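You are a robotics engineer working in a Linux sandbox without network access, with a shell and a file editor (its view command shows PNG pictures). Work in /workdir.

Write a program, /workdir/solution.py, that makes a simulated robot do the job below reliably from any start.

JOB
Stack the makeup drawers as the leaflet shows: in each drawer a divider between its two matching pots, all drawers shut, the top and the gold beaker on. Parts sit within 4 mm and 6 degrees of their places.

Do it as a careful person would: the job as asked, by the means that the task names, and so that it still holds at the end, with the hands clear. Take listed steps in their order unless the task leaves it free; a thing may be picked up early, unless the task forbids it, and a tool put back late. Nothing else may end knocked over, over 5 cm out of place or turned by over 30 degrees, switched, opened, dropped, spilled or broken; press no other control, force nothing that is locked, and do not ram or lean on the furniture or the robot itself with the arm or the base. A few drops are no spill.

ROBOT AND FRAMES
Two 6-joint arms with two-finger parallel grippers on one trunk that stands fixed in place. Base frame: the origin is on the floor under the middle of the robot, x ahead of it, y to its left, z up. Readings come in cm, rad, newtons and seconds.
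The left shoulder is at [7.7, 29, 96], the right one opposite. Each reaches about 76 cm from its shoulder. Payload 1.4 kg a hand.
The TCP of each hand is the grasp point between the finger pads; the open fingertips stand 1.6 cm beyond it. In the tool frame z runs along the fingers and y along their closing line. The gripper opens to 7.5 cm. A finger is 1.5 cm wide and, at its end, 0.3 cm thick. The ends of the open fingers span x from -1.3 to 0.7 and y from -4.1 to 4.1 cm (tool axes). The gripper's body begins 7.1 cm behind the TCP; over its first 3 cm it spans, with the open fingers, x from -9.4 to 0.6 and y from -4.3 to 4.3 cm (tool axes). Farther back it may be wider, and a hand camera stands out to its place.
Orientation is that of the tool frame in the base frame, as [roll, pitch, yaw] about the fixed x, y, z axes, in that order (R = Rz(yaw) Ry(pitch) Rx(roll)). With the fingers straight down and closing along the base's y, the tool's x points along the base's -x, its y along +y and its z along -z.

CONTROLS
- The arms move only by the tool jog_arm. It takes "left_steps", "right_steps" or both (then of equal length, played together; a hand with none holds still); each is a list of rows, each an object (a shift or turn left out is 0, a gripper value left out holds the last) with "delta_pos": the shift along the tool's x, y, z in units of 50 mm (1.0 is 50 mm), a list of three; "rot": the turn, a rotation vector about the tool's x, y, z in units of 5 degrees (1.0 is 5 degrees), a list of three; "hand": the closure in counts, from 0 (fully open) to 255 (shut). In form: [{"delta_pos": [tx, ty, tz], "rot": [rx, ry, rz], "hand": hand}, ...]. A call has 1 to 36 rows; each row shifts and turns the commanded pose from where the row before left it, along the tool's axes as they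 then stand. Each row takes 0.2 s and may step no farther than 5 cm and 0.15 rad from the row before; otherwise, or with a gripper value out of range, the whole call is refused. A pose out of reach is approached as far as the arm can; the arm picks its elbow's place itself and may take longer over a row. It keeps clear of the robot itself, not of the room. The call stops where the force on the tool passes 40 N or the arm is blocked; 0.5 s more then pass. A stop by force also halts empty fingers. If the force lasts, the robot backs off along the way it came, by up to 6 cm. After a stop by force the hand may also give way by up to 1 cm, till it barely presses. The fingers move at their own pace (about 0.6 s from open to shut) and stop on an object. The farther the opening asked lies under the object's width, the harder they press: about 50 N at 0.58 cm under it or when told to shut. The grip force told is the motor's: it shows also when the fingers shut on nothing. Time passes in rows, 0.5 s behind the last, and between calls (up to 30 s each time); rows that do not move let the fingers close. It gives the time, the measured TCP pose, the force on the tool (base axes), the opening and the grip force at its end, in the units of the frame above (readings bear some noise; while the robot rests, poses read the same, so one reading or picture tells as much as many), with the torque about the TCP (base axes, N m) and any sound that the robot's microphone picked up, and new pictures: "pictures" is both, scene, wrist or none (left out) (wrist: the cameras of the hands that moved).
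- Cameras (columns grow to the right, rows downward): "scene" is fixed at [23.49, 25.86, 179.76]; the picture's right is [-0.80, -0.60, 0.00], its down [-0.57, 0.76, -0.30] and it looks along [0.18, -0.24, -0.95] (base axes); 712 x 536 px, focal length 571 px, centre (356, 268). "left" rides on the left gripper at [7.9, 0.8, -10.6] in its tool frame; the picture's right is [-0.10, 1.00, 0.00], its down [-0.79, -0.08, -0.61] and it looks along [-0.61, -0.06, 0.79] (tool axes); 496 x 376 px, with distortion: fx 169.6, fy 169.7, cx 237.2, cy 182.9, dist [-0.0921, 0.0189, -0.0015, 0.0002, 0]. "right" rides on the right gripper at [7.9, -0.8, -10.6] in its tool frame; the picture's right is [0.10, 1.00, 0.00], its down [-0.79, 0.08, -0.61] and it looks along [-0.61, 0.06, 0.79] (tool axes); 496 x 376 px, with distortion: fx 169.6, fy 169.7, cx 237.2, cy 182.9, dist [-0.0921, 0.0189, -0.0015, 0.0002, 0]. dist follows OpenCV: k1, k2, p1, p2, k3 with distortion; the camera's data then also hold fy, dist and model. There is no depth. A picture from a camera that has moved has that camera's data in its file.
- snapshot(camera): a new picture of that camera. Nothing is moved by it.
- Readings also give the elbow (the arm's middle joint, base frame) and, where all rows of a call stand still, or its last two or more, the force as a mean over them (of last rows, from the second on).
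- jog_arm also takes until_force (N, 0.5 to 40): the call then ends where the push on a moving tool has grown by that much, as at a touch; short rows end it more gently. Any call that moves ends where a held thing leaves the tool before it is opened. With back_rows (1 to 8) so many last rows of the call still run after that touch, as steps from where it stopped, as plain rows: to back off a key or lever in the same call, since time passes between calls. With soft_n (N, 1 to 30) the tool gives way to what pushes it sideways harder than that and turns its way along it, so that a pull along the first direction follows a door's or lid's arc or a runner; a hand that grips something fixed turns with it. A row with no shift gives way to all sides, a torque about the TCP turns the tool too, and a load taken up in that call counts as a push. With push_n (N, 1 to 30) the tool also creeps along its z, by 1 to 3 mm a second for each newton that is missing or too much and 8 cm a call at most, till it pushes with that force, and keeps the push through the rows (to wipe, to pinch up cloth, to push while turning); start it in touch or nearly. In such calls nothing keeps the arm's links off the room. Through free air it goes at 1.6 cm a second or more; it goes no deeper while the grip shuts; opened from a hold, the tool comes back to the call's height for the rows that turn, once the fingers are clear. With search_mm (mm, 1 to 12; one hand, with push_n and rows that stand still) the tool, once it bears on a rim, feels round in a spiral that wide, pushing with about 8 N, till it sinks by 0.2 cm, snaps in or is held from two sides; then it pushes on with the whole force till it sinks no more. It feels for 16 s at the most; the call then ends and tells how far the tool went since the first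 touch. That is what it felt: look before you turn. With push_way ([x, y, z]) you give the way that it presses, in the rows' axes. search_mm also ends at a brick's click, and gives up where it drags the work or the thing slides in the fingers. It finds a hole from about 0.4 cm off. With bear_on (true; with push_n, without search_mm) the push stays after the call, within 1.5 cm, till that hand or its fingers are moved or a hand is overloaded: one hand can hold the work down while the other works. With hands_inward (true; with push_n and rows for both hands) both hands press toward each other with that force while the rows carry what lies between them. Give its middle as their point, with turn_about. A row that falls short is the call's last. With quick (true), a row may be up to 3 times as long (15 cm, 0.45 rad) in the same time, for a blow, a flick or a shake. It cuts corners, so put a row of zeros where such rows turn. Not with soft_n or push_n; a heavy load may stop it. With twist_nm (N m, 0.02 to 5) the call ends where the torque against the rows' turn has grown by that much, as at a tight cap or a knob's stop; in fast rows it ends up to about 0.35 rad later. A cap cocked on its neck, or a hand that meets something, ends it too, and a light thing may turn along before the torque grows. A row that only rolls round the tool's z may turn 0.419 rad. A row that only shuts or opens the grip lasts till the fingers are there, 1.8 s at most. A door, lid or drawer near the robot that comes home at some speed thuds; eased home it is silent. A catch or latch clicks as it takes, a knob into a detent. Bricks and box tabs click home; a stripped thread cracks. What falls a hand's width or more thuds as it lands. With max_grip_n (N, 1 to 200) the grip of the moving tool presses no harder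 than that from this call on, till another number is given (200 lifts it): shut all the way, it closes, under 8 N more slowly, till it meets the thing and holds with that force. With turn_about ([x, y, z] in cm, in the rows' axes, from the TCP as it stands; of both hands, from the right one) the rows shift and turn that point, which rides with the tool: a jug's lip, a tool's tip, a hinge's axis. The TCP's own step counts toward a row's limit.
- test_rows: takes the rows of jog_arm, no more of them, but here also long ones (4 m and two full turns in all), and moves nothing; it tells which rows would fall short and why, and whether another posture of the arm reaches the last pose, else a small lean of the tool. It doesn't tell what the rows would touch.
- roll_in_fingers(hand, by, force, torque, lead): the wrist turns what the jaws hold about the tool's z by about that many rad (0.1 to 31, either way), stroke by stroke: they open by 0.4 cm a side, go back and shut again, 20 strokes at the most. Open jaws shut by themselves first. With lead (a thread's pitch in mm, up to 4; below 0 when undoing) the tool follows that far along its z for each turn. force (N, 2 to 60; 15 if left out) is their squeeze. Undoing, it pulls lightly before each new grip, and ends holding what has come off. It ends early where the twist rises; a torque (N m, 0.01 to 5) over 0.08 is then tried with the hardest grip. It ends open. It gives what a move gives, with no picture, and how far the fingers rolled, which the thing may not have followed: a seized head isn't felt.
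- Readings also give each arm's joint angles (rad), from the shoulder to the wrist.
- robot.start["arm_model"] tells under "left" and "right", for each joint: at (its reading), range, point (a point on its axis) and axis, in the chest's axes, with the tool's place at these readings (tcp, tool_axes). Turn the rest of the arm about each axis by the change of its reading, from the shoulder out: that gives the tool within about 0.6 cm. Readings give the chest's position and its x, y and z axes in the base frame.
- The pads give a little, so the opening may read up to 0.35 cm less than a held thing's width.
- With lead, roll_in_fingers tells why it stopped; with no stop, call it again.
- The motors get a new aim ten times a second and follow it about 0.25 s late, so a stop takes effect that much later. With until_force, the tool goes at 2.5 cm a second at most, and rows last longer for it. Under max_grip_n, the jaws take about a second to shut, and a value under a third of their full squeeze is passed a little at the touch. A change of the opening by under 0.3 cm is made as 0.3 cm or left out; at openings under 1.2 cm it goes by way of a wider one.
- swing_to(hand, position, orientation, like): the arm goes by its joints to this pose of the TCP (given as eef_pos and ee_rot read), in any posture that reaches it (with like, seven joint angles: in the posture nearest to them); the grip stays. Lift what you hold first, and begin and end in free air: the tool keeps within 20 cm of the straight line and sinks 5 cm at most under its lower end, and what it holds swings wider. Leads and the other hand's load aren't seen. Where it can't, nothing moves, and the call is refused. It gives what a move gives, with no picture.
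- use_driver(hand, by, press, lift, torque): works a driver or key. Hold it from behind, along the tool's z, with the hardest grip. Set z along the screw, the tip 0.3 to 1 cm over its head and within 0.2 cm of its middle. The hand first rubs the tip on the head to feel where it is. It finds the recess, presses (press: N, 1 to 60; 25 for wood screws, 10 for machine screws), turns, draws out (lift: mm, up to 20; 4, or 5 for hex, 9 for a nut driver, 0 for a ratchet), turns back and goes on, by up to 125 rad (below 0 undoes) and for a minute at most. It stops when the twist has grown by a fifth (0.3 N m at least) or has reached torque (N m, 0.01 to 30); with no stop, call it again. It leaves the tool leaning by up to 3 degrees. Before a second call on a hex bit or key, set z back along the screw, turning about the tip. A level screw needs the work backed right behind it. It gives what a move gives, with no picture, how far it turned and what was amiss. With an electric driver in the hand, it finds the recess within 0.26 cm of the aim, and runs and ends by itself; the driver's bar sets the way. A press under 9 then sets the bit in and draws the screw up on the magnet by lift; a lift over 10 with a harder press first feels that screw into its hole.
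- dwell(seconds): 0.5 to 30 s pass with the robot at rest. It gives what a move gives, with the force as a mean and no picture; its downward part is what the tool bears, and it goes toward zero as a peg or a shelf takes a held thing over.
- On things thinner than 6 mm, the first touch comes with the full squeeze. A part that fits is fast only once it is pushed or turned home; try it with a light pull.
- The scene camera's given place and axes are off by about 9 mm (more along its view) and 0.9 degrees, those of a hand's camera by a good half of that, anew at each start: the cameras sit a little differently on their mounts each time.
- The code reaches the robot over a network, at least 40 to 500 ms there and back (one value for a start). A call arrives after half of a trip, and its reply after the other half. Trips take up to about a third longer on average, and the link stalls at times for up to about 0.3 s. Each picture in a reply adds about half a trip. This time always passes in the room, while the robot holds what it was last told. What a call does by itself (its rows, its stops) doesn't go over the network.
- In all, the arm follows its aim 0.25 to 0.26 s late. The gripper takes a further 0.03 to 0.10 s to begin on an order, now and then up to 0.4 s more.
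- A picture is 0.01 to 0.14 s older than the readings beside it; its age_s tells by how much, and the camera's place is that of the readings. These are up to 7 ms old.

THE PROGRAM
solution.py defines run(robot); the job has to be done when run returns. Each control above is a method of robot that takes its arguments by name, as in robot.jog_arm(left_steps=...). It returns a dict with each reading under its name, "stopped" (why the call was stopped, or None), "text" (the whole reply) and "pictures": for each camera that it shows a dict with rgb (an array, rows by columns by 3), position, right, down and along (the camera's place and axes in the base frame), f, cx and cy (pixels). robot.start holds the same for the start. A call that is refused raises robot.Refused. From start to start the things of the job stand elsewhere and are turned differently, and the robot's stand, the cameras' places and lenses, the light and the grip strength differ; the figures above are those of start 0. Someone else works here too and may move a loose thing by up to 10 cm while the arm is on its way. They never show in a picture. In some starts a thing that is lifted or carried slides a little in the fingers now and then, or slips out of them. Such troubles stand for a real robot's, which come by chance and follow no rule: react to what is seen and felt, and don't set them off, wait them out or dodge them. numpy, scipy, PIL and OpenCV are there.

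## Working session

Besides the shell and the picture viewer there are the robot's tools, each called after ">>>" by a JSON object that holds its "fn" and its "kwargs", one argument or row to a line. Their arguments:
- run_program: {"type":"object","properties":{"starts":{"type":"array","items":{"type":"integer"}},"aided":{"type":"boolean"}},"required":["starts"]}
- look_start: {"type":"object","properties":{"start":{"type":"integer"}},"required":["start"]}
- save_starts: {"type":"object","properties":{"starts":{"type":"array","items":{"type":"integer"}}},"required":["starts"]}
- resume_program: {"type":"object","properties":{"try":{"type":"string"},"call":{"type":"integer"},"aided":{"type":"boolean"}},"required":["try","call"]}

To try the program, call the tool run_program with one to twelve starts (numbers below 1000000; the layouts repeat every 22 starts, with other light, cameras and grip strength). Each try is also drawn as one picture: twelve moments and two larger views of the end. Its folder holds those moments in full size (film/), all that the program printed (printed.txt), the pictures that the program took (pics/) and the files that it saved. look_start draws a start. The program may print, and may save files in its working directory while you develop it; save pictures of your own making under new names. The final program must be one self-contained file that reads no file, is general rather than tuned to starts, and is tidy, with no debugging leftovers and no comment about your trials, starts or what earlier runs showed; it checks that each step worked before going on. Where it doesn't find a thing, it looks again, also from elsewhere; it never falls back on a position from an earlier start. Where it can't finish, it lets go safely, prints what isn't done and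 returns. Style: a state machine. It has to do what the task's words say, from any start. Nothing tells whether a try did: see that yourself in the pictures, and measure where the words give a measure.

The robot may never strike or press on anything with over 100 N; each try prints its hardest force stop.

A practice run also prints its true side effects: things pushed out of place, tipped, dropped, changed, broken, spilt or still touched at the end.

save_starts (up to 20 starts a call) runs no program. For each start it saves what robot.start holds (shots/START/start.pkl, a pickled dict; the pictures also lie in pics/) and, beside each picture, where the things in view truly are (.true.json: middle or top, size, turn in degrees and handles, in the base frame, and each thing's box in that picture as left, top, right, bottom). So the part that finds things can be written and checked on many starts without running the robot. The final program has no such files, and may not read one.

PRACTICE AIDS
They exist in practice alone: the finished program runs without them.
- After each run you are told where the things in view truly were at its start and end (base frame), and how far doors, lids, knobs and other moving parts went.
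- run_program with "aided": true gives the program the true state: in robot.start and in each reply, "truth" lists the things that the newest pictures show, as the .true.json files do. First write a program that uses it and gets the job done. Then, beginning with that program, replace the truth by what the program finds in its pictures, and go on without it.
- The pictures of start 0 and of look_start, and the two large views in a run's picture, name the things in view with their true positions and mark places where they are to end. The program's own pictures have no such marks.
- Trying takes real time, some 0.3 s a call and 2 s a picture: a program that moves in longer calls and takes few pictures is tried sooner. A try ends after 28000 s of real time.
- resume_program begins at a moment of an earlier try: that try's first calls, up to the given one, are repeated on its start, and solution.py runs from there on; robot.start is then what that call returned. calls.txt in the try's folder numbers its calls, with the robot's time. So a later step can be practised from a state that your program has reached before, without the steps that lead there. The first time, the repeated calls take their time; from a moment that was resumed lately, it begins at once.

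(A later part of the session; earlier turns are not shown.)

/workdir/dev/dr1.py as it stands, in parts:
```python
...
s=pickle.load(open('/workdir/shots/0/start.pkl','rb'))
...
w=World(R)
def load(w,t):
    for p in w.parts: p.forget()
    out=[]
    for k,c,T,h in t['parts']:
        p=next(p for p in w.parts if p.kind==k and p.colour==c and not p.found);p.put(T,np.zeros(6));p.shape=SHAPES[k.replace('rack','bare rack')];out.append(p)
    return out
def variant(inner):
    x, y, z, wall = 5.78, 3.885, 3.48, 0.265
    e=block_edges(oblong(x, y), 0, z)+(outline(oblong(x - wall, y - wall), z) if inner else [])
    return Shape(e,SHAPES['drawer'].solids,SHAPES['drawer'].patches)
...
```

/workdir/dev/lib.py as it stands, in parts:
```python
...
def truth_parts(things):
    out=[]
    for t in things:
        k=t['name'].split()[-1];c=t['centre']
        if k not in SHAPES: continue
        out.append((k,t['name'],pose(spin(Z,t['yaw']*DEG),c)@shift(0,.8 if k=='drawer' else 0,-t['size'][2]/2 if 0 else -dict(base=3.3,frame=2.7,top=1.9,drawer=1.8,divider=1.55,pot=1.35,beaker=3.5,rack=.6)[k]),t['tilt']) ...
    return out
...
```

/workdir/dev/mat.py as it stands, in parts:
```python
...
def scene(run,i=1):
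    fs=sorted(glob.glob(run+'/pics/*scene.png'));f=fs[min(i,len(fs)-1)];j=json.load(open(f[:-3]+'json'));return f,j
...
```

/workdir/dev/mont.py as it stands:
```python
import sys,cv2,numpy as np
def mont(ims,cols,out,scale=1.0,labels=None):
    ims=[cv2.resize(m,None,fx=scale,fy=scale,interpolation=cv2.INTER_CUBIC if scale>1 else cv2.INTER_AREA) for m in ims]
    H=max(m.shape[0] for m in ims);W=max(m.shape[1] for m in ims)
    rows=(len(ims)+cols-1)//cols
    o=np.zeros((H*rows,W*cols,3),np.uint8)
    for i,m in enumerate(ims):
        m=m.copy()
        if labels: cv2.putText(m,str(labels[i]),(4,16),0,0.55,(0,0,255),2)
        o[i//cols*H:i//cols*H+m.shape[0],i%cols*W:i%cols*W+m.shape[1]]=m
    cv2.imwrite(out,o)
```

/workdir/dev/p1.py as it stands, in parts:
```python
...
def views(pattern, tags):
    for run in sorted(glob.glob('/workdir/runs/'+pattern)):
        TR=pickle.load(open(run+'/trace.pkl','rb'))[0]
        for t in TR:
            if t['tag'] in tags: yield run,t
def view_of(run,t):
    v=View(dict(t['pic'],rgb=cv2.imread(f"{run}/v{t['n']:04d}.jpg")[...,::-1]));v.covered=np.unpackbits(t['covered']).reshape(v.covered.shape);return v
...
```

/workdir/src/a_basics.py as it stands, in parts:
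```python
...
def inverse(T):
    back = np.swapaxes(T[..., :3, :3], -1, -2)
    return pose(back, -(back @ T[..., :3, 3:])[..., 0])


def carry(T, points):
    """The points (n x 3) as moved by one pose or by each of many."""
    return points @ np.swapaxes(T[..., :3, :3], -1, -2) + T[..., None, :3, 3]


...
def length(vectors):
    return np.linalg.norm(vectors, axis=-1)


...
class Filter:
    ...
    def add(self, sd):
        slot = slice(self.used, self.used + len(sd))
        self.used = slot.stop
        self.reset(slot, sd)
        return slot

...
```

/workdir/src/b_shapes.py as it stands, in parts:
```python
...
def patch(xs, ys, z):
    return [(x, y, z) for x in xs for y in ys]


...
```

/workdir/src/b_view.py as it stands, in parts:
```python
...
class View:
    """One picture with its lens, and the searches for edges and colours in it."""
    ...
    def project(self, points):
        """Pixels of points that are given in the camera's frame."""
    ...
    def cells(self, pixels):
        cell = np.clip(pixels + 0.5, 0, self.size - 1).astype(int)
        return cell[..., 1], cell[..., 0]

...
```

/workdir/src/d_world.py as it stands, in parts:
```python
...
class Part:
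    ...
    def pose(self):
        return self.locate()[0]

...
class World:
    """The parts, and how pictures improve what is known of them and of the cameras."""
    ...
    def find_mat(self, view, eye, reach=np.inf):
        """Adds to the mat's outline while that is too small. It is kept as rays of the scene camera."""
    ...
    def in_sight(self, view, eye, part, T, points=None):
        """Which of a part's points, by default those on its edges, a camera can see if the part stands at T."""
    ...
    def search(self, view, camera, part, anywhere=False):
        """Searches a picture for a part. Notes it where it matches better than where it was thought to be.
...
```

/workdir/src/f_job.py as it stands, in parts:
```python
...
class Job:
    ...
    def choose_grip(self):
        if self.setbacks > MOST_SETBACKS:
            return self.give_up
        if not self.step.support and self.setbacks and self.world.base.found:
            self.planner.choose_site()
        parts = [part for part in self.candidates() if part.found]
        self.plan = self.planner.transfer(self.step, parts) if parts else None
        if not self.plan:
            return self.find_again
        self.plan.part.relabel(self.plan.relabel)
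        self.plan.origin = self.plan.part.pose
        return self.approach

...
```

View /workdir/tmp/s.png

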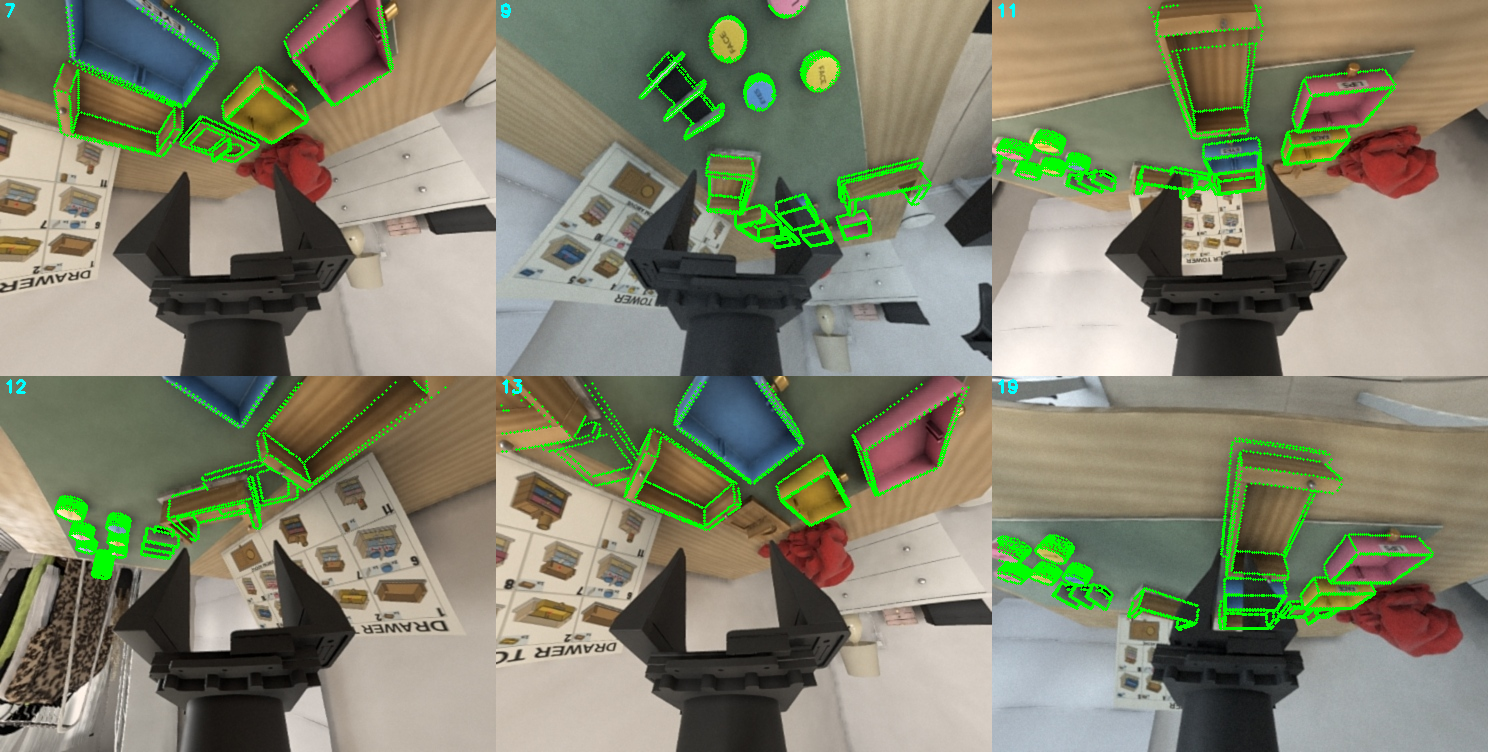

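```bash
cd /workdir && cat > dev/wh.py <<'E'
exec(open('/workdir/dev/dr1.py').read().split("def variant")[0])
ringP=np.array(patch((-6,-3,0,3,6),(-4.7,4.7),0)+patch((-7.5,7.5),(-3,0,3),0));D={}
n=0
for run,t in views(sys.argv[1],('survey','approach')):
    if '138' in run: continue
    n+=1
    if t['tag']!='survey' and n%4: continue
    P=load(w,t);v=None;eye=t['eye']
    for p in P:
        if p.pose[2,3]>76 or length(p.pose[:3,3]-eye[:3,3])>36 or p.kind not in('base','frame','divider'): continue
        v=v or view_of(run,t)
        pts={'base':ringP+1.2*Z,'frame':ringP,'divider':p.shape.patches['own']}[p.kind]
        rays=(inverse(p.pose)@eye)[:3,3]-pts;s=w.in_sight(v,eye,p,p.pose,pts+.05*Z)&(rays[:,2]>.3*length(rays))
        if s.sum()<3: continue
        u=v.cells(v.project(carry(inverse(eye)@p.pose,pts[s])));D.setdefault(p.kind,[]).append(v.hsv[u])
def white(h,smax,vmin): return (h[:,1]<smax)&(h[:,2]>vmin)&~((h[:,0]>70)&(h[:,0]<160)&(h[:,1]>.07))
for k,L in D.items():
    A=np.vstack(L);print(k,len(L),'hue',np.percentile(A[:,0],[5,25,50,75,95]).round(),'sat',np.percentile(A[:,1],[5,25,50,75,95]),'val',np.percentile(A[:,2],[5,25,50,75,95]))
    for smax,vmin in((.17,.42),(.25,.3),(.3,.25)): print('   ',smax,vmin,'share pct 2,10,25,50,75,90,98',np.percentile([white(h,smax,vmin).mean() for h in L],[2,10,25,50,75,90,98]))
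E
python dev/wh.py '01[59]*'
```

```text
frame 118 hue [ 35.  43.  88. 101. 123.] sat [0.12 0.16 0.19 0.29 0.39] val [0.22 0.31 0.39 0.48 0.69]
    0.17 0.42 share pct 2,10,25,50,75,90,98 [0.   0.   0.   0.   0.   0.   0.23]
    0.25 0.3 share pct 2,10,25,50,75,90,98 [0.   0.   0.   0.   0.08 0.25 0.63]
    0.3 0.25 share pct 2,10,25,50,75,90,98 [0.   0.   0.   0.04 0.25 0.42 0.71]
base 123 hue [37. 43. 48. 56. 78.] sat [0.05 0.07 0.1  0.13 0.27] val [0.36 0.48 0.58 0.66 0.75]
    0.17 0.42 share pct 2,10,25,50,75,90,98 [0.   0.33 0.57 0.83 1.   1.   1.  ]
    0.25 0.3 share pct 2,10,25,50,75,90,98 [0.   0.71 0.88 1.   1.   1.   1.  ]
    0.3 0.25 share pct 2,10,25,50,75,90,98 [0.05 0.83 0.96 1.   1.   1.   1.  ]
divider 257 hue [ 64.  95. 110. 138. 178.] sat [0.02 0.03 0.04 0.06 0.07] val [0.68 0.83 0.89 0.95 1.05]
    0.17 0.42 share pct 2,10,25,50,75,90,98 [0.33 0.83 1.   1.   1.   1.   1.  ]
    0.25 0.3 share pct 2,10,25,50,75,90,98 [0.33 0.83 1.   1.   1.   1.   1.  ]
    0.3 0.25 share pct 2,10,25,50,75,90,98 [0.33 0.83 1.   1.   1.   1.   1.  ]
```

```bash
cd /workdir && cat > dev/sc.py <<'E'
# scene search on the parked pictures of earlier runs, against the layouts' truth
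exec(open('/workdir/dev/lib.py').read())
import collections
seen=set();tot=collections.Counter();bad=[]
for run in sorted(glob.glob('/workdir/runs/01[3459]_*')+glob.glob('/workdir/runs/02*'))[int(sys.argv[1])::int(sys.argv[2])]:
    st=int(run.split('start')[1])
    fs=sorted(glob.glob(run+'/pics/*scene.png'))
    if st in seen or len(fs)<2: continue
    seen.add(st);f=fs[1];j=json.load(open(f[:-3]+'json'));d={}
    for c in ['scene','left','right']:
        for t in json.load(open(f'/workdir/shots/{st%22}/pics/000_{c}.true.json'))['things']: d[tuple(t['centre'])]=t
    tp=truth_parts(d.values())
    class R: start=pickle.load(open(f'/workdir/shots/{st%22}/start.pkl','rb'))
    R.start['pictures']['scene']=dict(j,rgb=cv2.imread(f)[...,::-1].copy());w=World(R);v=View(R.start['pictures']['scene']);w.find_mat(v,v.told)
    for p in w.parts: w.search(v,w.scene_camera,p)
    for p in w.parts:
        if p.kind in('rack','beaker'): tot[p.kind,'found' if p.found else 'miss']+=1;continue
        r='miss' if not p.found else 'ok' if min([length((T-p.pose)[:2,3]) for k,n,T,t in tp if k==p.kind]+[99])<5 else 'WRONG'
        tot[p.kind,r]+=1
        if r=='WRONG': bad.append((st,p.kind))
print(dict(tot),bad)
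E
(OMP_NUM_THREADS=1 python dev/sc.py 0 2 & OMP_NUM_THREADS=1 python dev/sc.py 1 2; wait); python - <<'E'
import re,glob,numpy as np
M={}
for f in sorted(glob.glob('/workdir/runs/01[459]*/log.txt')):
    cur=None
    for l in open(f):
        w=l.split()
        if w and w[0]=='APPROACH': cur=[];M.setdefault(w[2],[]).append((cur,f[-11:-8]))
        elif len(w)>1 and w[1]=='approac' and (m:=re.search(r'\*(\d+)',l)): cur.append(int(m[1]))
for k,v in M.items(): print(k,len(v),'lowest best',sorted((max(c),s) for c,s in v if c)[:5],'lowest any',sorted(min(c) for c,s in v if c)[:8])
E
```

```text
{('base', 'ok'): 17, ('top', 'ok'): 18, ('frame', 'ok'): 34, ('drawer', 'ok'): 54, ('beaker', 'found'): 17, ('pot', 'ok'): 102, ('rack', 'found'): 17, ('divider', 'ok'): 51, ('base', 'WRONG'): 1, ('frame', 'miss'): 2, ('beaker', 'miss'): 1, ('pot', 'miss'): 6, ('rack', 'miss'): 1, ('divider', 'miss'): 3} [(119, 'base')]
{('base', 'ok'): 18, ('top', 'ok'): 19, ('frame', 'ok'): 36, ('drawer', 'ok'): 55, ('beaker', 'found'): 18, ('pot', 'ok'): 107, ('rack', 'found'): 17, ('divider', 'ok'): 51, ('base', 'WRONG'): 1, ('frame', 'miss'): 1, ('beaker', 'miss'): 1, ('pot', 'miss'): 6, ('pot', 'WRONG'): 1, ('rack', 'miss'): 2, ('divider', 'miss'): 6, ('frame', 'WRONG'): 1, ('drawer', 'miss'): 2} [(119, 'base'), (119, 'pot'), (126, 'frame')]
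base 43 lowest best [(17, '127'), (22, '119'), (23, '119'), (23, '119'), (27, '138')] lowest any [17, 17, 17, 22, 25, 30, 34, 36]
drawer 113 lowest best [(0, '120'), (5, '111'), (27, '131'), (48, '130'), (48, '142')] lowest any [0, 5, 27, 43, 46, 46, 47, 47]
divider 85 lowest best [(16, '115'), (37, '132'), (40, '116'), (40, '134'), (42, '118')] lowest any [16, 30, 33, 36, 37, 38, 39, 40]
pot 169 lowest best [(0, '118'), (1, '132'), (16, '132'), (30, '132'), (35, '132')] lowest any [0, 1, 16, 23, 28, 28, 33, 54]
frame 62 lowest best [(31, '132'), (34, '116'), (43, '119'), (44, '124'), (46, '122')] lowest any [30, 31, 31, 33, 34, 45, 45, 45]
top 29 lowest best [(1, '130'), (51, '126'), (51, '140'), (53, '119'), (53, '119')] lowest any [1, 2, 48, 50, 51, 51, 51, 52]
beaker 25 lowest best [(41, '134'), (42, '119'), (42, '122'), (42, '125'), (43, '130')] lowest any [40, 40, 40, 40, 41, 41, 41, 41]
```

```bash
cd /workdir; ls; wc -l src/*.py; ls tries 2>/dev/null | tail -20
```

```text
dev
pics
runs
shots
solution.py
src
start0
tmp
  145 src/a_basics.py
  163 src/b_shapes.py
  165 src/b_view.py
  219 src/c_arm.py
  395 src/d_world.py
  352 src/e_plan.py
  434 src/f_job.py
 1873 total
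```

```bash
cd /workdir; cat src/a_basics.py src/b_shapes.py
```

```text
"""Builds the drawer tower of the leaflet with a two-armed robot.

Parts are found in the scene picture and followed in the hand cameras by their edges. One Kalman
filter holds the parts' poses together with the errors of both arms and all cameras. A state
machine fetches each part, guides it home by sight, and checks the result before it goes on.
Lengths are in cm and angles in rad. A pose is a 4 x 4 matrix, a twist is (shift, turn).
"""
import itertools

import cv2
import numpy as np
from scipy.spatial.transform import Rotation

DEG = np.pi / 180
X, Y, Z = np.eye(3)
MAT_TOP = 74.8
TABLE_TOP = 74.0


# ---------------------------------------------------------------------------------- geometry

def turn(vector):
    """Rotation matrices of one or many rotation vectors."""
    vector = np.array(vector, float)
    return Rotation.from_rotvec(vector.reshape(-1, 3)).as_matrix().reshape(vector.shape + (3,))


def spin(axis, angle):
    return turn(np.multiply.outer(angle, axis))


def pose(rotation=np.eye(3), place=(0, 0, 0)):
    """One pose, or an array of poses where rotation or place is an array."""
    place = np.asarray(place, float)
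    result = np.zeros(np.broadcast_shapes(rotation.shape[:-2], place.shape[:-1]) + (4, 4))
    result[..., :3, :3], result[..., :3, 3], result[..., 3, 3] = rotation, place, 1
    return result


def shift(x=0.0, y=0.0, z=0.0):
    return pose(place=(x, y, z))


def raised(T, height):
    return pose(T[..., :3, :3], T[..., :3, 3] + np.multiply.outer(height, Z))


def inverse(T):
    back = np.swapaxes(T[..., :3, :3], -1, -2)
    return pose(back, -(back @ T[..., :3, 3:])[..., 0])


def carry(T, points):
    """The points (n x 3) as moved by one pose or by each of many."""
    return points @ np.swapaxes(T[..., :3, :3], -1, -2) + T[..., None, :3, 3]


def from_twist(twist):
    return pose(turn(twist[..., 3:]), twist[..., :3])


def to_twist(T):
    return np.r_[T[:3, 3], Rotation.from_matrix(T[:3, :3]).as_rotvec()]


def adjoint(T):
    """Maps a twist in the frame T to the frame that T is given in."""
    result = np.kron(np.eye(2), T[:3, :3])
    result[:3, 3:] = np.cross(T[:3, 3], T[:3, :3].T).T
    return result


def yaw_of(T):
    return np.arctan2(T[1, 0], T[0, 0])


def tilt_of(T):
    return np.arccos(np.clip(T[2, 2], -1, 1))


def length(vectors):
    return np.linalg.norm(vectors, axis=-1)


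def nearest_rotation(matrix):
    u, _, v = np.linalg.svd(matrix)
    return u @ v


def spread(shifts, turns):
    """Standard deviations of a twist from those of its shifts and of its turns in degrees."""
    return np.r_[np.ones(3) * shifts, np.ones(3) * turns * DEG]


def line(start, end, step, turn_step=0.1):
    """Evenly spaced poses on the straight way from one pose to another, without the first."""
    twist = to_twist(inverse(start) @ end)
    count = int(max(length(twist[:3]) / step, length(twist[3:]) / turn_step)) + 1
    return list(start @ from_twist(np.outer(np.arange(1, count + 1) / count, twist)))


class Filter:
    """Mean and covariance of all that is estimated."""

    def __init__(self, size=320):
        self.mean = np.zeros(size)
        self.cov = np.zeros((size, size))
        self.used = 0

    def add(self, sd):
        slot = slice(self.used, self.used + len(sd))
        self.used = slot.stop
        self.reset(slot, sd)
        return slot

    def reset(self, slot, sd):
        self.fade(slot, 0, np.diag(np.square(sd)))

    def fade(self, slot, keep, fresh):
        """Keeps a share of the values in the slot and adds a fresh covariance."""
        self.mean[slot] *= keep
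        self.cov[slot] *= keep
        self.cov[:, slot] *= keep
        self.cov[slot, slot] += fresh

    def remap(self, slot, matrix):
        self.mean[slot] = matrix @ self.mean[slot]
        self.cov[slot] = matrix @ self.cov[slot]
        self.cov[:, slot] = self.cov[:, slot] @ matrix.T

    def jacobian(self, slot, block):
        result = np.zeros((len(block), len(self.mean)))
        result[:, slot] = block
        return result

    def spread_of(self, jacobian):
        return jacobian @ self.cov @ jacobian.T

    def absorb(self, jacobian, before, change, after):
        """A quantity with the covariance `before` was found to differ by `change`, now with `after`."""
        gain = np.linalg.solve(before, jacobian @ self.cov).T
        self.mean += gain @ change
        self.cov -= gain @ (before - after) @ gain.T
        self.cov = (self.cov + self.cov.T) / 2


# ---------------------------------------------------------------------------------- the parts' shapes
# A part's origin is the middle of its foot, x runs along its front and the front faces -y.

LEVEL = 4.6
PLINTH = 1.2
FRAME_FLOOR = 0.45
DRAWER_FLOOR = 0.28
RACK_SLOTS = (-4, 0, 4)
ROUND = 24
FEWEST_POINTS = 16


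def outline(corners, z):
    return [((*a, z), (*b, z)) for a, b in zip(corners, corners[1:] + corners[:1])]


def uprights(corners, low, high):
    return [((*corner, low), (*corner, high)) for corner in corners]


def oblong(x, y, middle=(0, 0)):
    return [(middle[0] + i * x, middle[1] + j * y) for i, j in ((-1, -1), (1, -1), (1, 1), (-1, 1))]


def ring(radius, middle=(0, 0), count=36):
    angles = np.arange(count) * 2 * np.pi / count
    return list(zip(middle[0] + radius * np.cos(angles), middle[1] + radius * np.sin(angles)))


def block_edges(corners, low, high):
    return outline(corners, low) + outline(corners, high) + uprights(corners, low, high)


def round_solids(radius, low, high):
    return [((-radius * np.cos(a), -radius * np.sin(a), low), (radius * np.cos(a), radius * np.sin(a), high))
            for a in np.array([18, 45, 72]) * DEG]


def patch(xs, ys, z):
    return [(x, y, z) for x in xs for y in ys]


class Shape:
    """Edges and colour patches to see a part by, solid boxes to keep clear of, and how many turns look alike."""

    def __init__(self, edges, solids, patches, turns=1):
        edges = np.array(edges, float)
        along = edges[:, 1] - edges[:, 0]
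        counts = np.maximum(5 if turns == 2 else 1, (length(along) / 0.35).astype(int))
        share = np.concatenate([np.arange(1, n + 1) / (n + 1) for n in counts])
        owner = np.repeat(np.arange(len(edges)), counts)
        self.points = edges[owner, 0] + along[owner] * share[:, None]
        self.directions = along[owner] / length(along[owner])[:, None]
        self.fewest = FEWEST_POINTS if turns == ROUND else max(FEWEST_POINTS, len(owner) // 10)
        self.solids = np.array(solids, float)
        self.size = np.abs(self.solids).max((0, 1))
        self.foot = np.array([(*corner, 0) for corner in oblong(*self.solids[:, 1, :2].max(0))])
        xs, ys = (np.linspace(-half, half, int(half) + 2) for half in self.size[:2])
        self.underside = np.array(patch(xs, ys, 0))
        self.patches = {colour: np.array(points, float) for colour, points in patches.items()}
        self.turns = turns

    def depth_in(self, points, margins):
        """How far points would have to rise to clear the solids, when those are wider by the points' margins."""
        depth = np.full(points.shape[:-1], -np.inf)
        margins = np.broadcast_to(margins, depth.shape)[..., None]
        near = (np.abs(points[..., :2]) < self.size[:2] + margins).all(-1)
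        close, margins = points[near][:, None], margins[near][:, None]
        over = (close[..., :2] > self.solids[:, 0, :2] - margins) & (close[..., :2] < self.solids[:, 1, :2] + margins)
        depth[near] = np.where(over.all(-1), self.solids[:, 1, 2] - close[..., 2], -np.inf).max(-1)
        return depth

    def edges_from(self, eye):
        """Which points lie on an edge as seen from there. A round wall has an upright one where the eye grazes it."""
        if self.turns != ROUND:
            return True
        outward, ray = self.points[:, :2], eye[:2] - self.points[:, :2]
        facing = (outward * ray).sum(1) / length(outward) / length(ray)
        on_top = self.points[:, 2] > self.size[2] - 0.01
        return np.where(self.directions[:, 2] > 0.9, np.abs(facing) < 0.09, on_top | (facing > 0))

    def hides(self, points, eye, margin):
        """Which of the points lie behind a solid that has grown by the margin."""
        ray = eye - points
        ray = np.where(np.abs(ray) < 1e-9, 1e-9, ray)
        near = (self.solids[:, None, 0] - margin - points) / ray
        far = (self.solids[:, None, 1] + margin - points) / ray
        enter, leave = np.minimum(near, far).max(-1), np.maximum(near, far).min(-1)
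        return ((leave > np.maximum(enter, 0)) & (enter < 1)).any(0)


def drawer_shape():
    x, y, z, wall = 5.78, 3.885, 3.48, 0.265
    inside = oblong(x - wall, y - wall)
    edges = block_edges(oblong(x, y), 0, z) + outline(inside, z)
    solids = [((-x, -y, 0), (x, y, DRAWER_FLOOR)), ((-x, -y, 0), (wall - x, y, z)), ((x - wall, -y, 0), (x, y, z)),
              ((-x, -y, 0), (x, wall - y, z)), ((-x, y - wall, 0), (x, y, z)),
              ((-0.52, -y, 0), (0.52, -3.25, 3.2)), ((-0.52, 3.25, 0), (0.52, y, 3.2)),
              ((-0.4, -5.4, 1.2), (0.4, -4.6, 2.0))]
    return Shape(edges, solids, {'own': patch((-4.6, -2, 2, 4.6), (-2.8, 0, 2.8), z)})


def frame_shape(foot=0.0):
    x, y, z, side, back, floor = 7.07, 4.235, foot + 4.5, 1.19, 0.58, foot + FRAME_FLOOR
    walls = [(-x, -y), (side - x, -y), (side - x, y - back), (x - side, y - back), (x - side, -y),
             (x, -y), (x, y), (-x, y)]
    edges = (outline(walls, z) + uprights(walls, floor, z) + outline(oblong(x, y), foot)
             + outline(walls[1:5], floor))
    solids = [((-x, -y, foot), (x, y, floor)), ((-x, -y, foot), (side - x, y, z)),
              ((x - side, -y, foot), (x, y, z)), ((-x, y - back, foot), (x, y, z))]
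    solids += [((pin - 0.25, -1.72, z), (pin + 0.25, -1.22, z + 0.85)) for pin in (-6.5, 6.5)]
    patches = {'own': patch((-6.5, 6.5), (-3.5, 0.5, 2, 3.5), z) + patch((-4, 0, 4), (-2, 2), floor)}
    if foot:
        edges += outline(oblong(7.81, 5.01), 0) + outline(oblong(7.81, 5.01), foot - 0.1)
        solids.append(((-7.81, -5.01, 0), (7.81, 5.01, foot - 0.1)))
        patches['white'] = (patch((-6, -3, 0, 3, 6), (-4.7, 4.7), foot) + patch((-7.5, 7.5), (-3, 0, 3), foot))
    return Shape(edges, solids, patches)


def top_shape():
    x, y, z, fin = 7.08, 4.26, 1.28, 3.62
    edges = (block_edges(oblong(x, y), 0, z) + block_edges(oblong(0.275, 2.95), z, fin)
             + outline(ring(2.28, (-3.3, 0)), z) + outline(oblong(2.22, 3.21, (3.3, 0)), z))
    solids = [((-x, -y, 0), (x, y, z)), ((-0.275, -2.95, 0), (0.275, 2.95, fin))]
    return Shape(edges, solids, {'own': patch((-6.3, -3.3, 3.3, 6.3), (-3.5, 0, 3.5), z)})


def divider_shape():
    x, y, z = 0.2, 3.55, 3.1
    return Shape(block_edges(oblong(x, y), 0, z), [((-x, -y, 0), (x, y, z))],
                 {'own': patch((0,), (-3.1, -2.4, -1.7, 1.7, 2.4, 3.1), z)}, turns=2)


def rack_shape(filled=()):
    x, y, z = 5.2, 2.0, 1.15
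    edges, solids = block_edges(oblong(x, y), 0, z), [((-x, -y, 0), (x, y, z))]
    for slot in filled:
        edges += block_edges(oblong(0.2, 3.55, (slot, 0)), 0.4, 3.5)
        solids.append(((slot - 0.2, -3.55, 0.4), (slot + 0.2, 3.55, 3.5)))
    return Shape(edges, solids,
                 {'own': patch((-4.8, -2.7, -2, -1.3, 1.3, 2, 2.7, 4.8), (-1.3, 0, 1.3), z),
                  'green': patch((-2.5, -1.5, 1.5, 2.5), (-3.2, 3.2), 0) + patch((-6.5, 6.5), (-1, 1), 0),
                  'white': patch(RACK_SLOTS, (-3, -1, 1, 3), 3.2)}, turns=2)


def pot_shape():
    radius, z = 1.92, 2.67
    edges = (outline(ring(radius), z) + outline(ring(radius), 1.57) + outline(ring(1.88), 0.08)
             + uprights(ring(radius), 0.2, 2.5))
    return Shape(edges, round_solids(radius - 0.05, 0, z), {'own': [(*point, z) for point in ring(1.4, count=12)]}, ROUND)


def beaker_shape():
    radius, z = 2.15, 7.0
    edges = block_edges(ring(radius), 0, z) + outline(ring(radius - 0.25), z)
    return Shape(edges, round_solids(radius - 0.05, 0, z), {'own': [(*point, z) for point in ring(1.5, count=12)]}, ROUND)


SHAPES = {'base': frame_shape(PLINTH), 'frame': frame_shape(), 'top': top_shape(), 'drawer': drawer_shape(),
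          'rack': rack_shape(RACK_SLOTS), 'bare rack': rack_shape(), 'divider': divider_shape(),
          'pot': pot_shape(), 'beaker': beaker_shape()}
```

```bash
cd /workdir; cat src/b_view.py
```

```text
# ---------------------------------------------------------------------------------- pictures

EDGE_BLURS = (6, 4, 2.5, 1.3)
EDGE_BINS = 12
EDGE_NOISE = 1.0
MAT_COLOUR = np.float32([116, 132, 112])
# The least and the greatest hue, saturation and brightness.
COLOURS = {'yellow': ((39, 0.35, 0.15), (66, 1, 9)), 'blue': ((190, 0.25, 0.15), (230, 1, 9)),
           'pink': ((315, 0.18, 0.25), (355, 0.65, 9)), 'wood': ((25, 0.345, 0.1), (39, 0.7, 9)),
           'gold': ((14, 0.58, 0.02), (50, 1, 9)), 'brass': ((22, 0.33, 0.1), (62, 1, 9)),
           'white': ((0, 0, 0.42), (360, 0.17, 9)), 'black': ((0, 0, 0), (360, 0.5, 0.3)),
           'green': ((80, 0.08, 0.2), (150, 0.3, 9))}


class View:
    """One picture with its lens, and the searches for edges and colours in it."""

    def __init__(self, picture):
        self.image = self.balanced(picture['rgb'].astype(np.float32))
        self.size = np.array(self.image.shape[1::-1])
        self.focal = np.array([picture['f'], picture.get('fy', picture['f'])])
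        self.middle = np.array([picture['cx'], picture['cy']])
        self.distortion = list(picture.get('dist', (0, 0, 0, 0)))[:4]
        axes = np.array([picture['right'], picture['down'], picture['along']]).T
        self.told = pose(nearest_rotation(axes), picture['position'])
        self.covered = np.zeros(self.image.shape[:2], np.uint8)
        self.hsv = cv2.cvtColor(cv2.GaussianBlur(self.image, (0, 0), 0.7) / 255, cv2.COLOR_RGB2HSV)
        self.ridges, self.maps, self.masks = None, {}, {}
        self.random = np.random.default_rng(0)

    @staticmethod
    def balanced(image):
        """The picture with its colour cast and brightness set by the green mat."""
        small = cv2.resize(image, None, fx=0.25, fy=0.25, interpolation=cv2.INTER_AREA)
        mat = cv2.inRange(cv2.cvtColor(small / 255, cv2.COLOR_RGB2HSV), (55, 0.07, 0.25), (185, 0.35, 0.95)) > 0
        return image * (MAT_COLOUR / np.median(small[mat], axis=0)) if mat.mean() > 0.008 else image

    def project(self, points):
        """Pixels of points that are given in the camera's frame."""
        depth = np.maximum(points[..., 2], 0.5)
        x, y = points[..., 0] / depth, points[..., 1] / depth
        k1, k2, p1, p2 = self.distortion
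        r2 = x * x + y * y
        scale = 1 + r2 * (k1 + k2 * r2) + 2 * (p1 * y + p2 * x)
        return np.stack([x * scale + p2 * r2, y * scale + p1 * r2], -1) * self.focal + self.middle

    def rays(self, pixels):
        lens = np.array([[self.focal[0], 0, self.middle[0]], [0, self.focal[1], self.middle[1]], [0, 0, 1]])
        flat = cv2.undistortPoints(np.float64(pixels).reshape(-1, 1, 2), lens, np.float64(self.distortion))
        return np.c_[flat[:, 0], np.ones(len(flat))]

    def cells(self, pixels):
        cell = np.clip(pixels + 0.5, 0, self.size - 1).astype(int)
        return cell[..., 1], cell[..., 0]

    def shows(self, points):
        pixels = self.project(points)
        inside = (pixels > 5).all(-1) & (pixels < self.size - 6).all(-1) & (points[..., 2] > 2.5)
        return inside & (self.covered[self.cells(pixels)] == 0)

    def cover(self, points):
        """Leaves the outline of these points out of all searches."""
        hull = cv2.convexHull(np.clip(self.project(points), -2000, 2000).round().astype(np.int32))
        cv2.fillConvexPoly(self.covered, hull, 1)
        cv2.polylines(self.covered, [hull], True, 1, 5)

    def colour_mask(self, colour):
        if colour not in self.masks:
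            self.masks[colour] = cv2.inRange(self.hsv, *np.float64(COLOURS[colour]))
        return self.masks[colour]

    def has_colour(self, colour, points):
        return self.colour_mask(colour)[self.cells(self.project(points))] > 0

    def normals(self, points, directions):
        pixels = self.project(points)
        along = self.project(points + 0.05 * directions) - pixels
        along /= length(along)[..., None] + 1e-9
        return pixels, along[..., ::-1] * (1, -1)

    def edge_map(self, blur):
        """For each direction, how near each pixel is to an edge that runs that way."""
        if self.ridges is None:
            light = np.log(cv2.GaussianBlur(self.image, (0, 0), 0.8) + 12)
            light = 1.5 * light - 0.92 * light.mean(2, keepdims=True)
            dx, dy = (cv2.Sobel(light, cv2.CV_32F, i, 1 - i) / 8 for i in (1, 0))
            even, odd = (dx * dx - dy * dy).sum(2), 2 * (dx * dy).sum(2)
            power, angle = np.hypot(even, odd), np.arctan2(odd, even) / 2
            row, column = np.indices(power.shape, dtype=np.float32)
            strength = power / (power + 0.04 ** 2) * (self.covered == 0)
            for way in (-1, 1):
                strength *= power >= cv2.remap(power, column + way * np.cos(angle), row + way * np.sin(angle),
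                                               cv2.INTER_LINEAR)
            self.ridges = [strength * np.cos(angle - k * np.pi / EDGE_BINS) ** 16 for k in range(EDGE_BINS)]
        if blur not in self.maps:
            disc = cv2.getStructuringElement(cv2.MORPH_ELLIPSE, (2 * int(blur) + 1,) * 2)
            maps = np.array([cv2.GaussianBlur(cv2.dilate(ridge, disc), (0, 0), 0.6 * blur) for ridge in self.ridges])
            self.maps[blur] = maps - 0.6 * maps.mean(0)
        return self.maps[blur]

    def edge_bins(self, points, directions):
        normal = self.normals(points, directions)[1]
        return np.round(np.arctan2(normal[..., 1], normal[..., 0]) / np.pi * EDGE_BINS).astype(int) % EDGE_BINS

    def edge_score(self, points, bins, blur):
        return self.edge_map(blur)[(bins, *self.cells(self.project(points)))].mean(-1)

    def pixel_jacobian(self, T, points):
        """How the pixels of a body at T move with a twist in its own frame (n x 2 x 6)."""
        pixels = self.project(carry(T @ from_twist(np.eye(7, 6) * 1e-4), points))
        return np.moveaxis(pixels[:6] - pixels[6], 0, -1) / 1e-4

    def seek(self, T, points, directions, cov):
        """The twist, likely under cov, that best lays a body's edges on the picture's. A wide search."""
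        chosen = self.random.permutation(len(points))[:140]
        points, directions, root = points[chosen], directions[chosen], np.linalg.cholesky(cov)
        moves = (self.pixel_jacobian(T, points) @ root).reshape(-1, 6)
        stiffness = moves.T @ moves / len(points)
        doubt = np.sqrt(np.trace(stiffness))
        if doubt < 1.2:
            return np.zeros(6)
        bins = self.edge_bins(carry(T, points), directions @ T[:3, :3].T)
        trials = self.random.normal(size=(int(np.clip(250 * doubt, 500, 5000)), 6)) * 1.2
        trials[0] = 0
        for blur in np.repeat([blur for blur in EDGE_BLURS if blur < max(doubt, 2.6)], 2):
            score = self.edge_score(carry(T @ from_twist(trials @ root.T), points), bins, blur)
            best = trials[np.argsort(0.004 * (trials ** 2).sum(1) - score)[:30]]
            scatter = np.linalg.cholesky(np.linalg.inv(stiffness / (0.35 * blur) ** 2 + 4 * np.eye(6)))
            trials = np.repeat(best, int(np.clip(3 * doubt, 15, 50)), 0)
            trials = np.vstack([best, trials + self.random.normal(size=trials.shape) @ scatter.T])
        return root @ best[0]

    def nearest_edges(self, pixels, normals, reach):
        """How far along each normal the next edge lies, and its contrast."""
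        offsets = np.arange(-reach - 1, reach + 1.01, 0.5)
        profile = 0
        for aside in (-1.5, 0, 1.5):
            where = (pixels + aside * normals[:, ::-1] * (1, -1))[:, None] + normals[:, None] * offsets[:, None]
            profile = profile + cv2.remap(self.image, where.astype(np.float32), None, cv2.INTER_CUBIC) / 3
        slope, offsets = length(profile[:, 2:] - profile[:, :-2]), offsets[2:-2]
        before, here, after = slope[:, :-2], slope[:, 1:-1], slope[:, 2:]
        merit = ((here > before) & (here >= after)) * np.sqrt(here) * np.exp(-0.5 * (offsets / (0.6 * reach)) ** 2)
        pick = np.arange(len(pixels)), merit.argmax(1)
        between = (before - after)[pick] / np.minimum((before - 2 * here + after)[pick], -1e-6) / 4
        return offsets[pick[1]] + np.clip(between, -0.25, 0.25), here[pick] * (merit[pick] > 0)

    def refine(self, T, points, directions, cov, twist):
        """Fits a body's edges closely. Returns its twist from T and that twist's covariance."""
        prior = np.linalg.inv(cov)
        for reach in (3, 3, 2, 2, 2):
            now = T @ from_twist(twist)
            pixels, normals = self.normals(carry(now, points), directions @ now[:3, :3].T)
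            miss, contrast = self.nearest_edges(pixels, normals, reach)
            slopes = np.einsum('ni,nij->nj', normals, self.pixel_jacobian(now, points))
            trust = np.clip((contrast - 4) / 20, 0, 1) ** 2 / EDGE_NOISE ** 2
            step = np.zeros(6)
            for _ in range(4):
                weights = trust / (1 + ((miss - slopes @ step) / (0.25 * reach)) ** 2)
                after = np.linalg.inv(prior + slopes.T @ (slopes * weights[:, None]))
                step = after @ (slopes.T @ (weights * miss) - prior @ twist)
            twist = twist + step
        return twist, after
```

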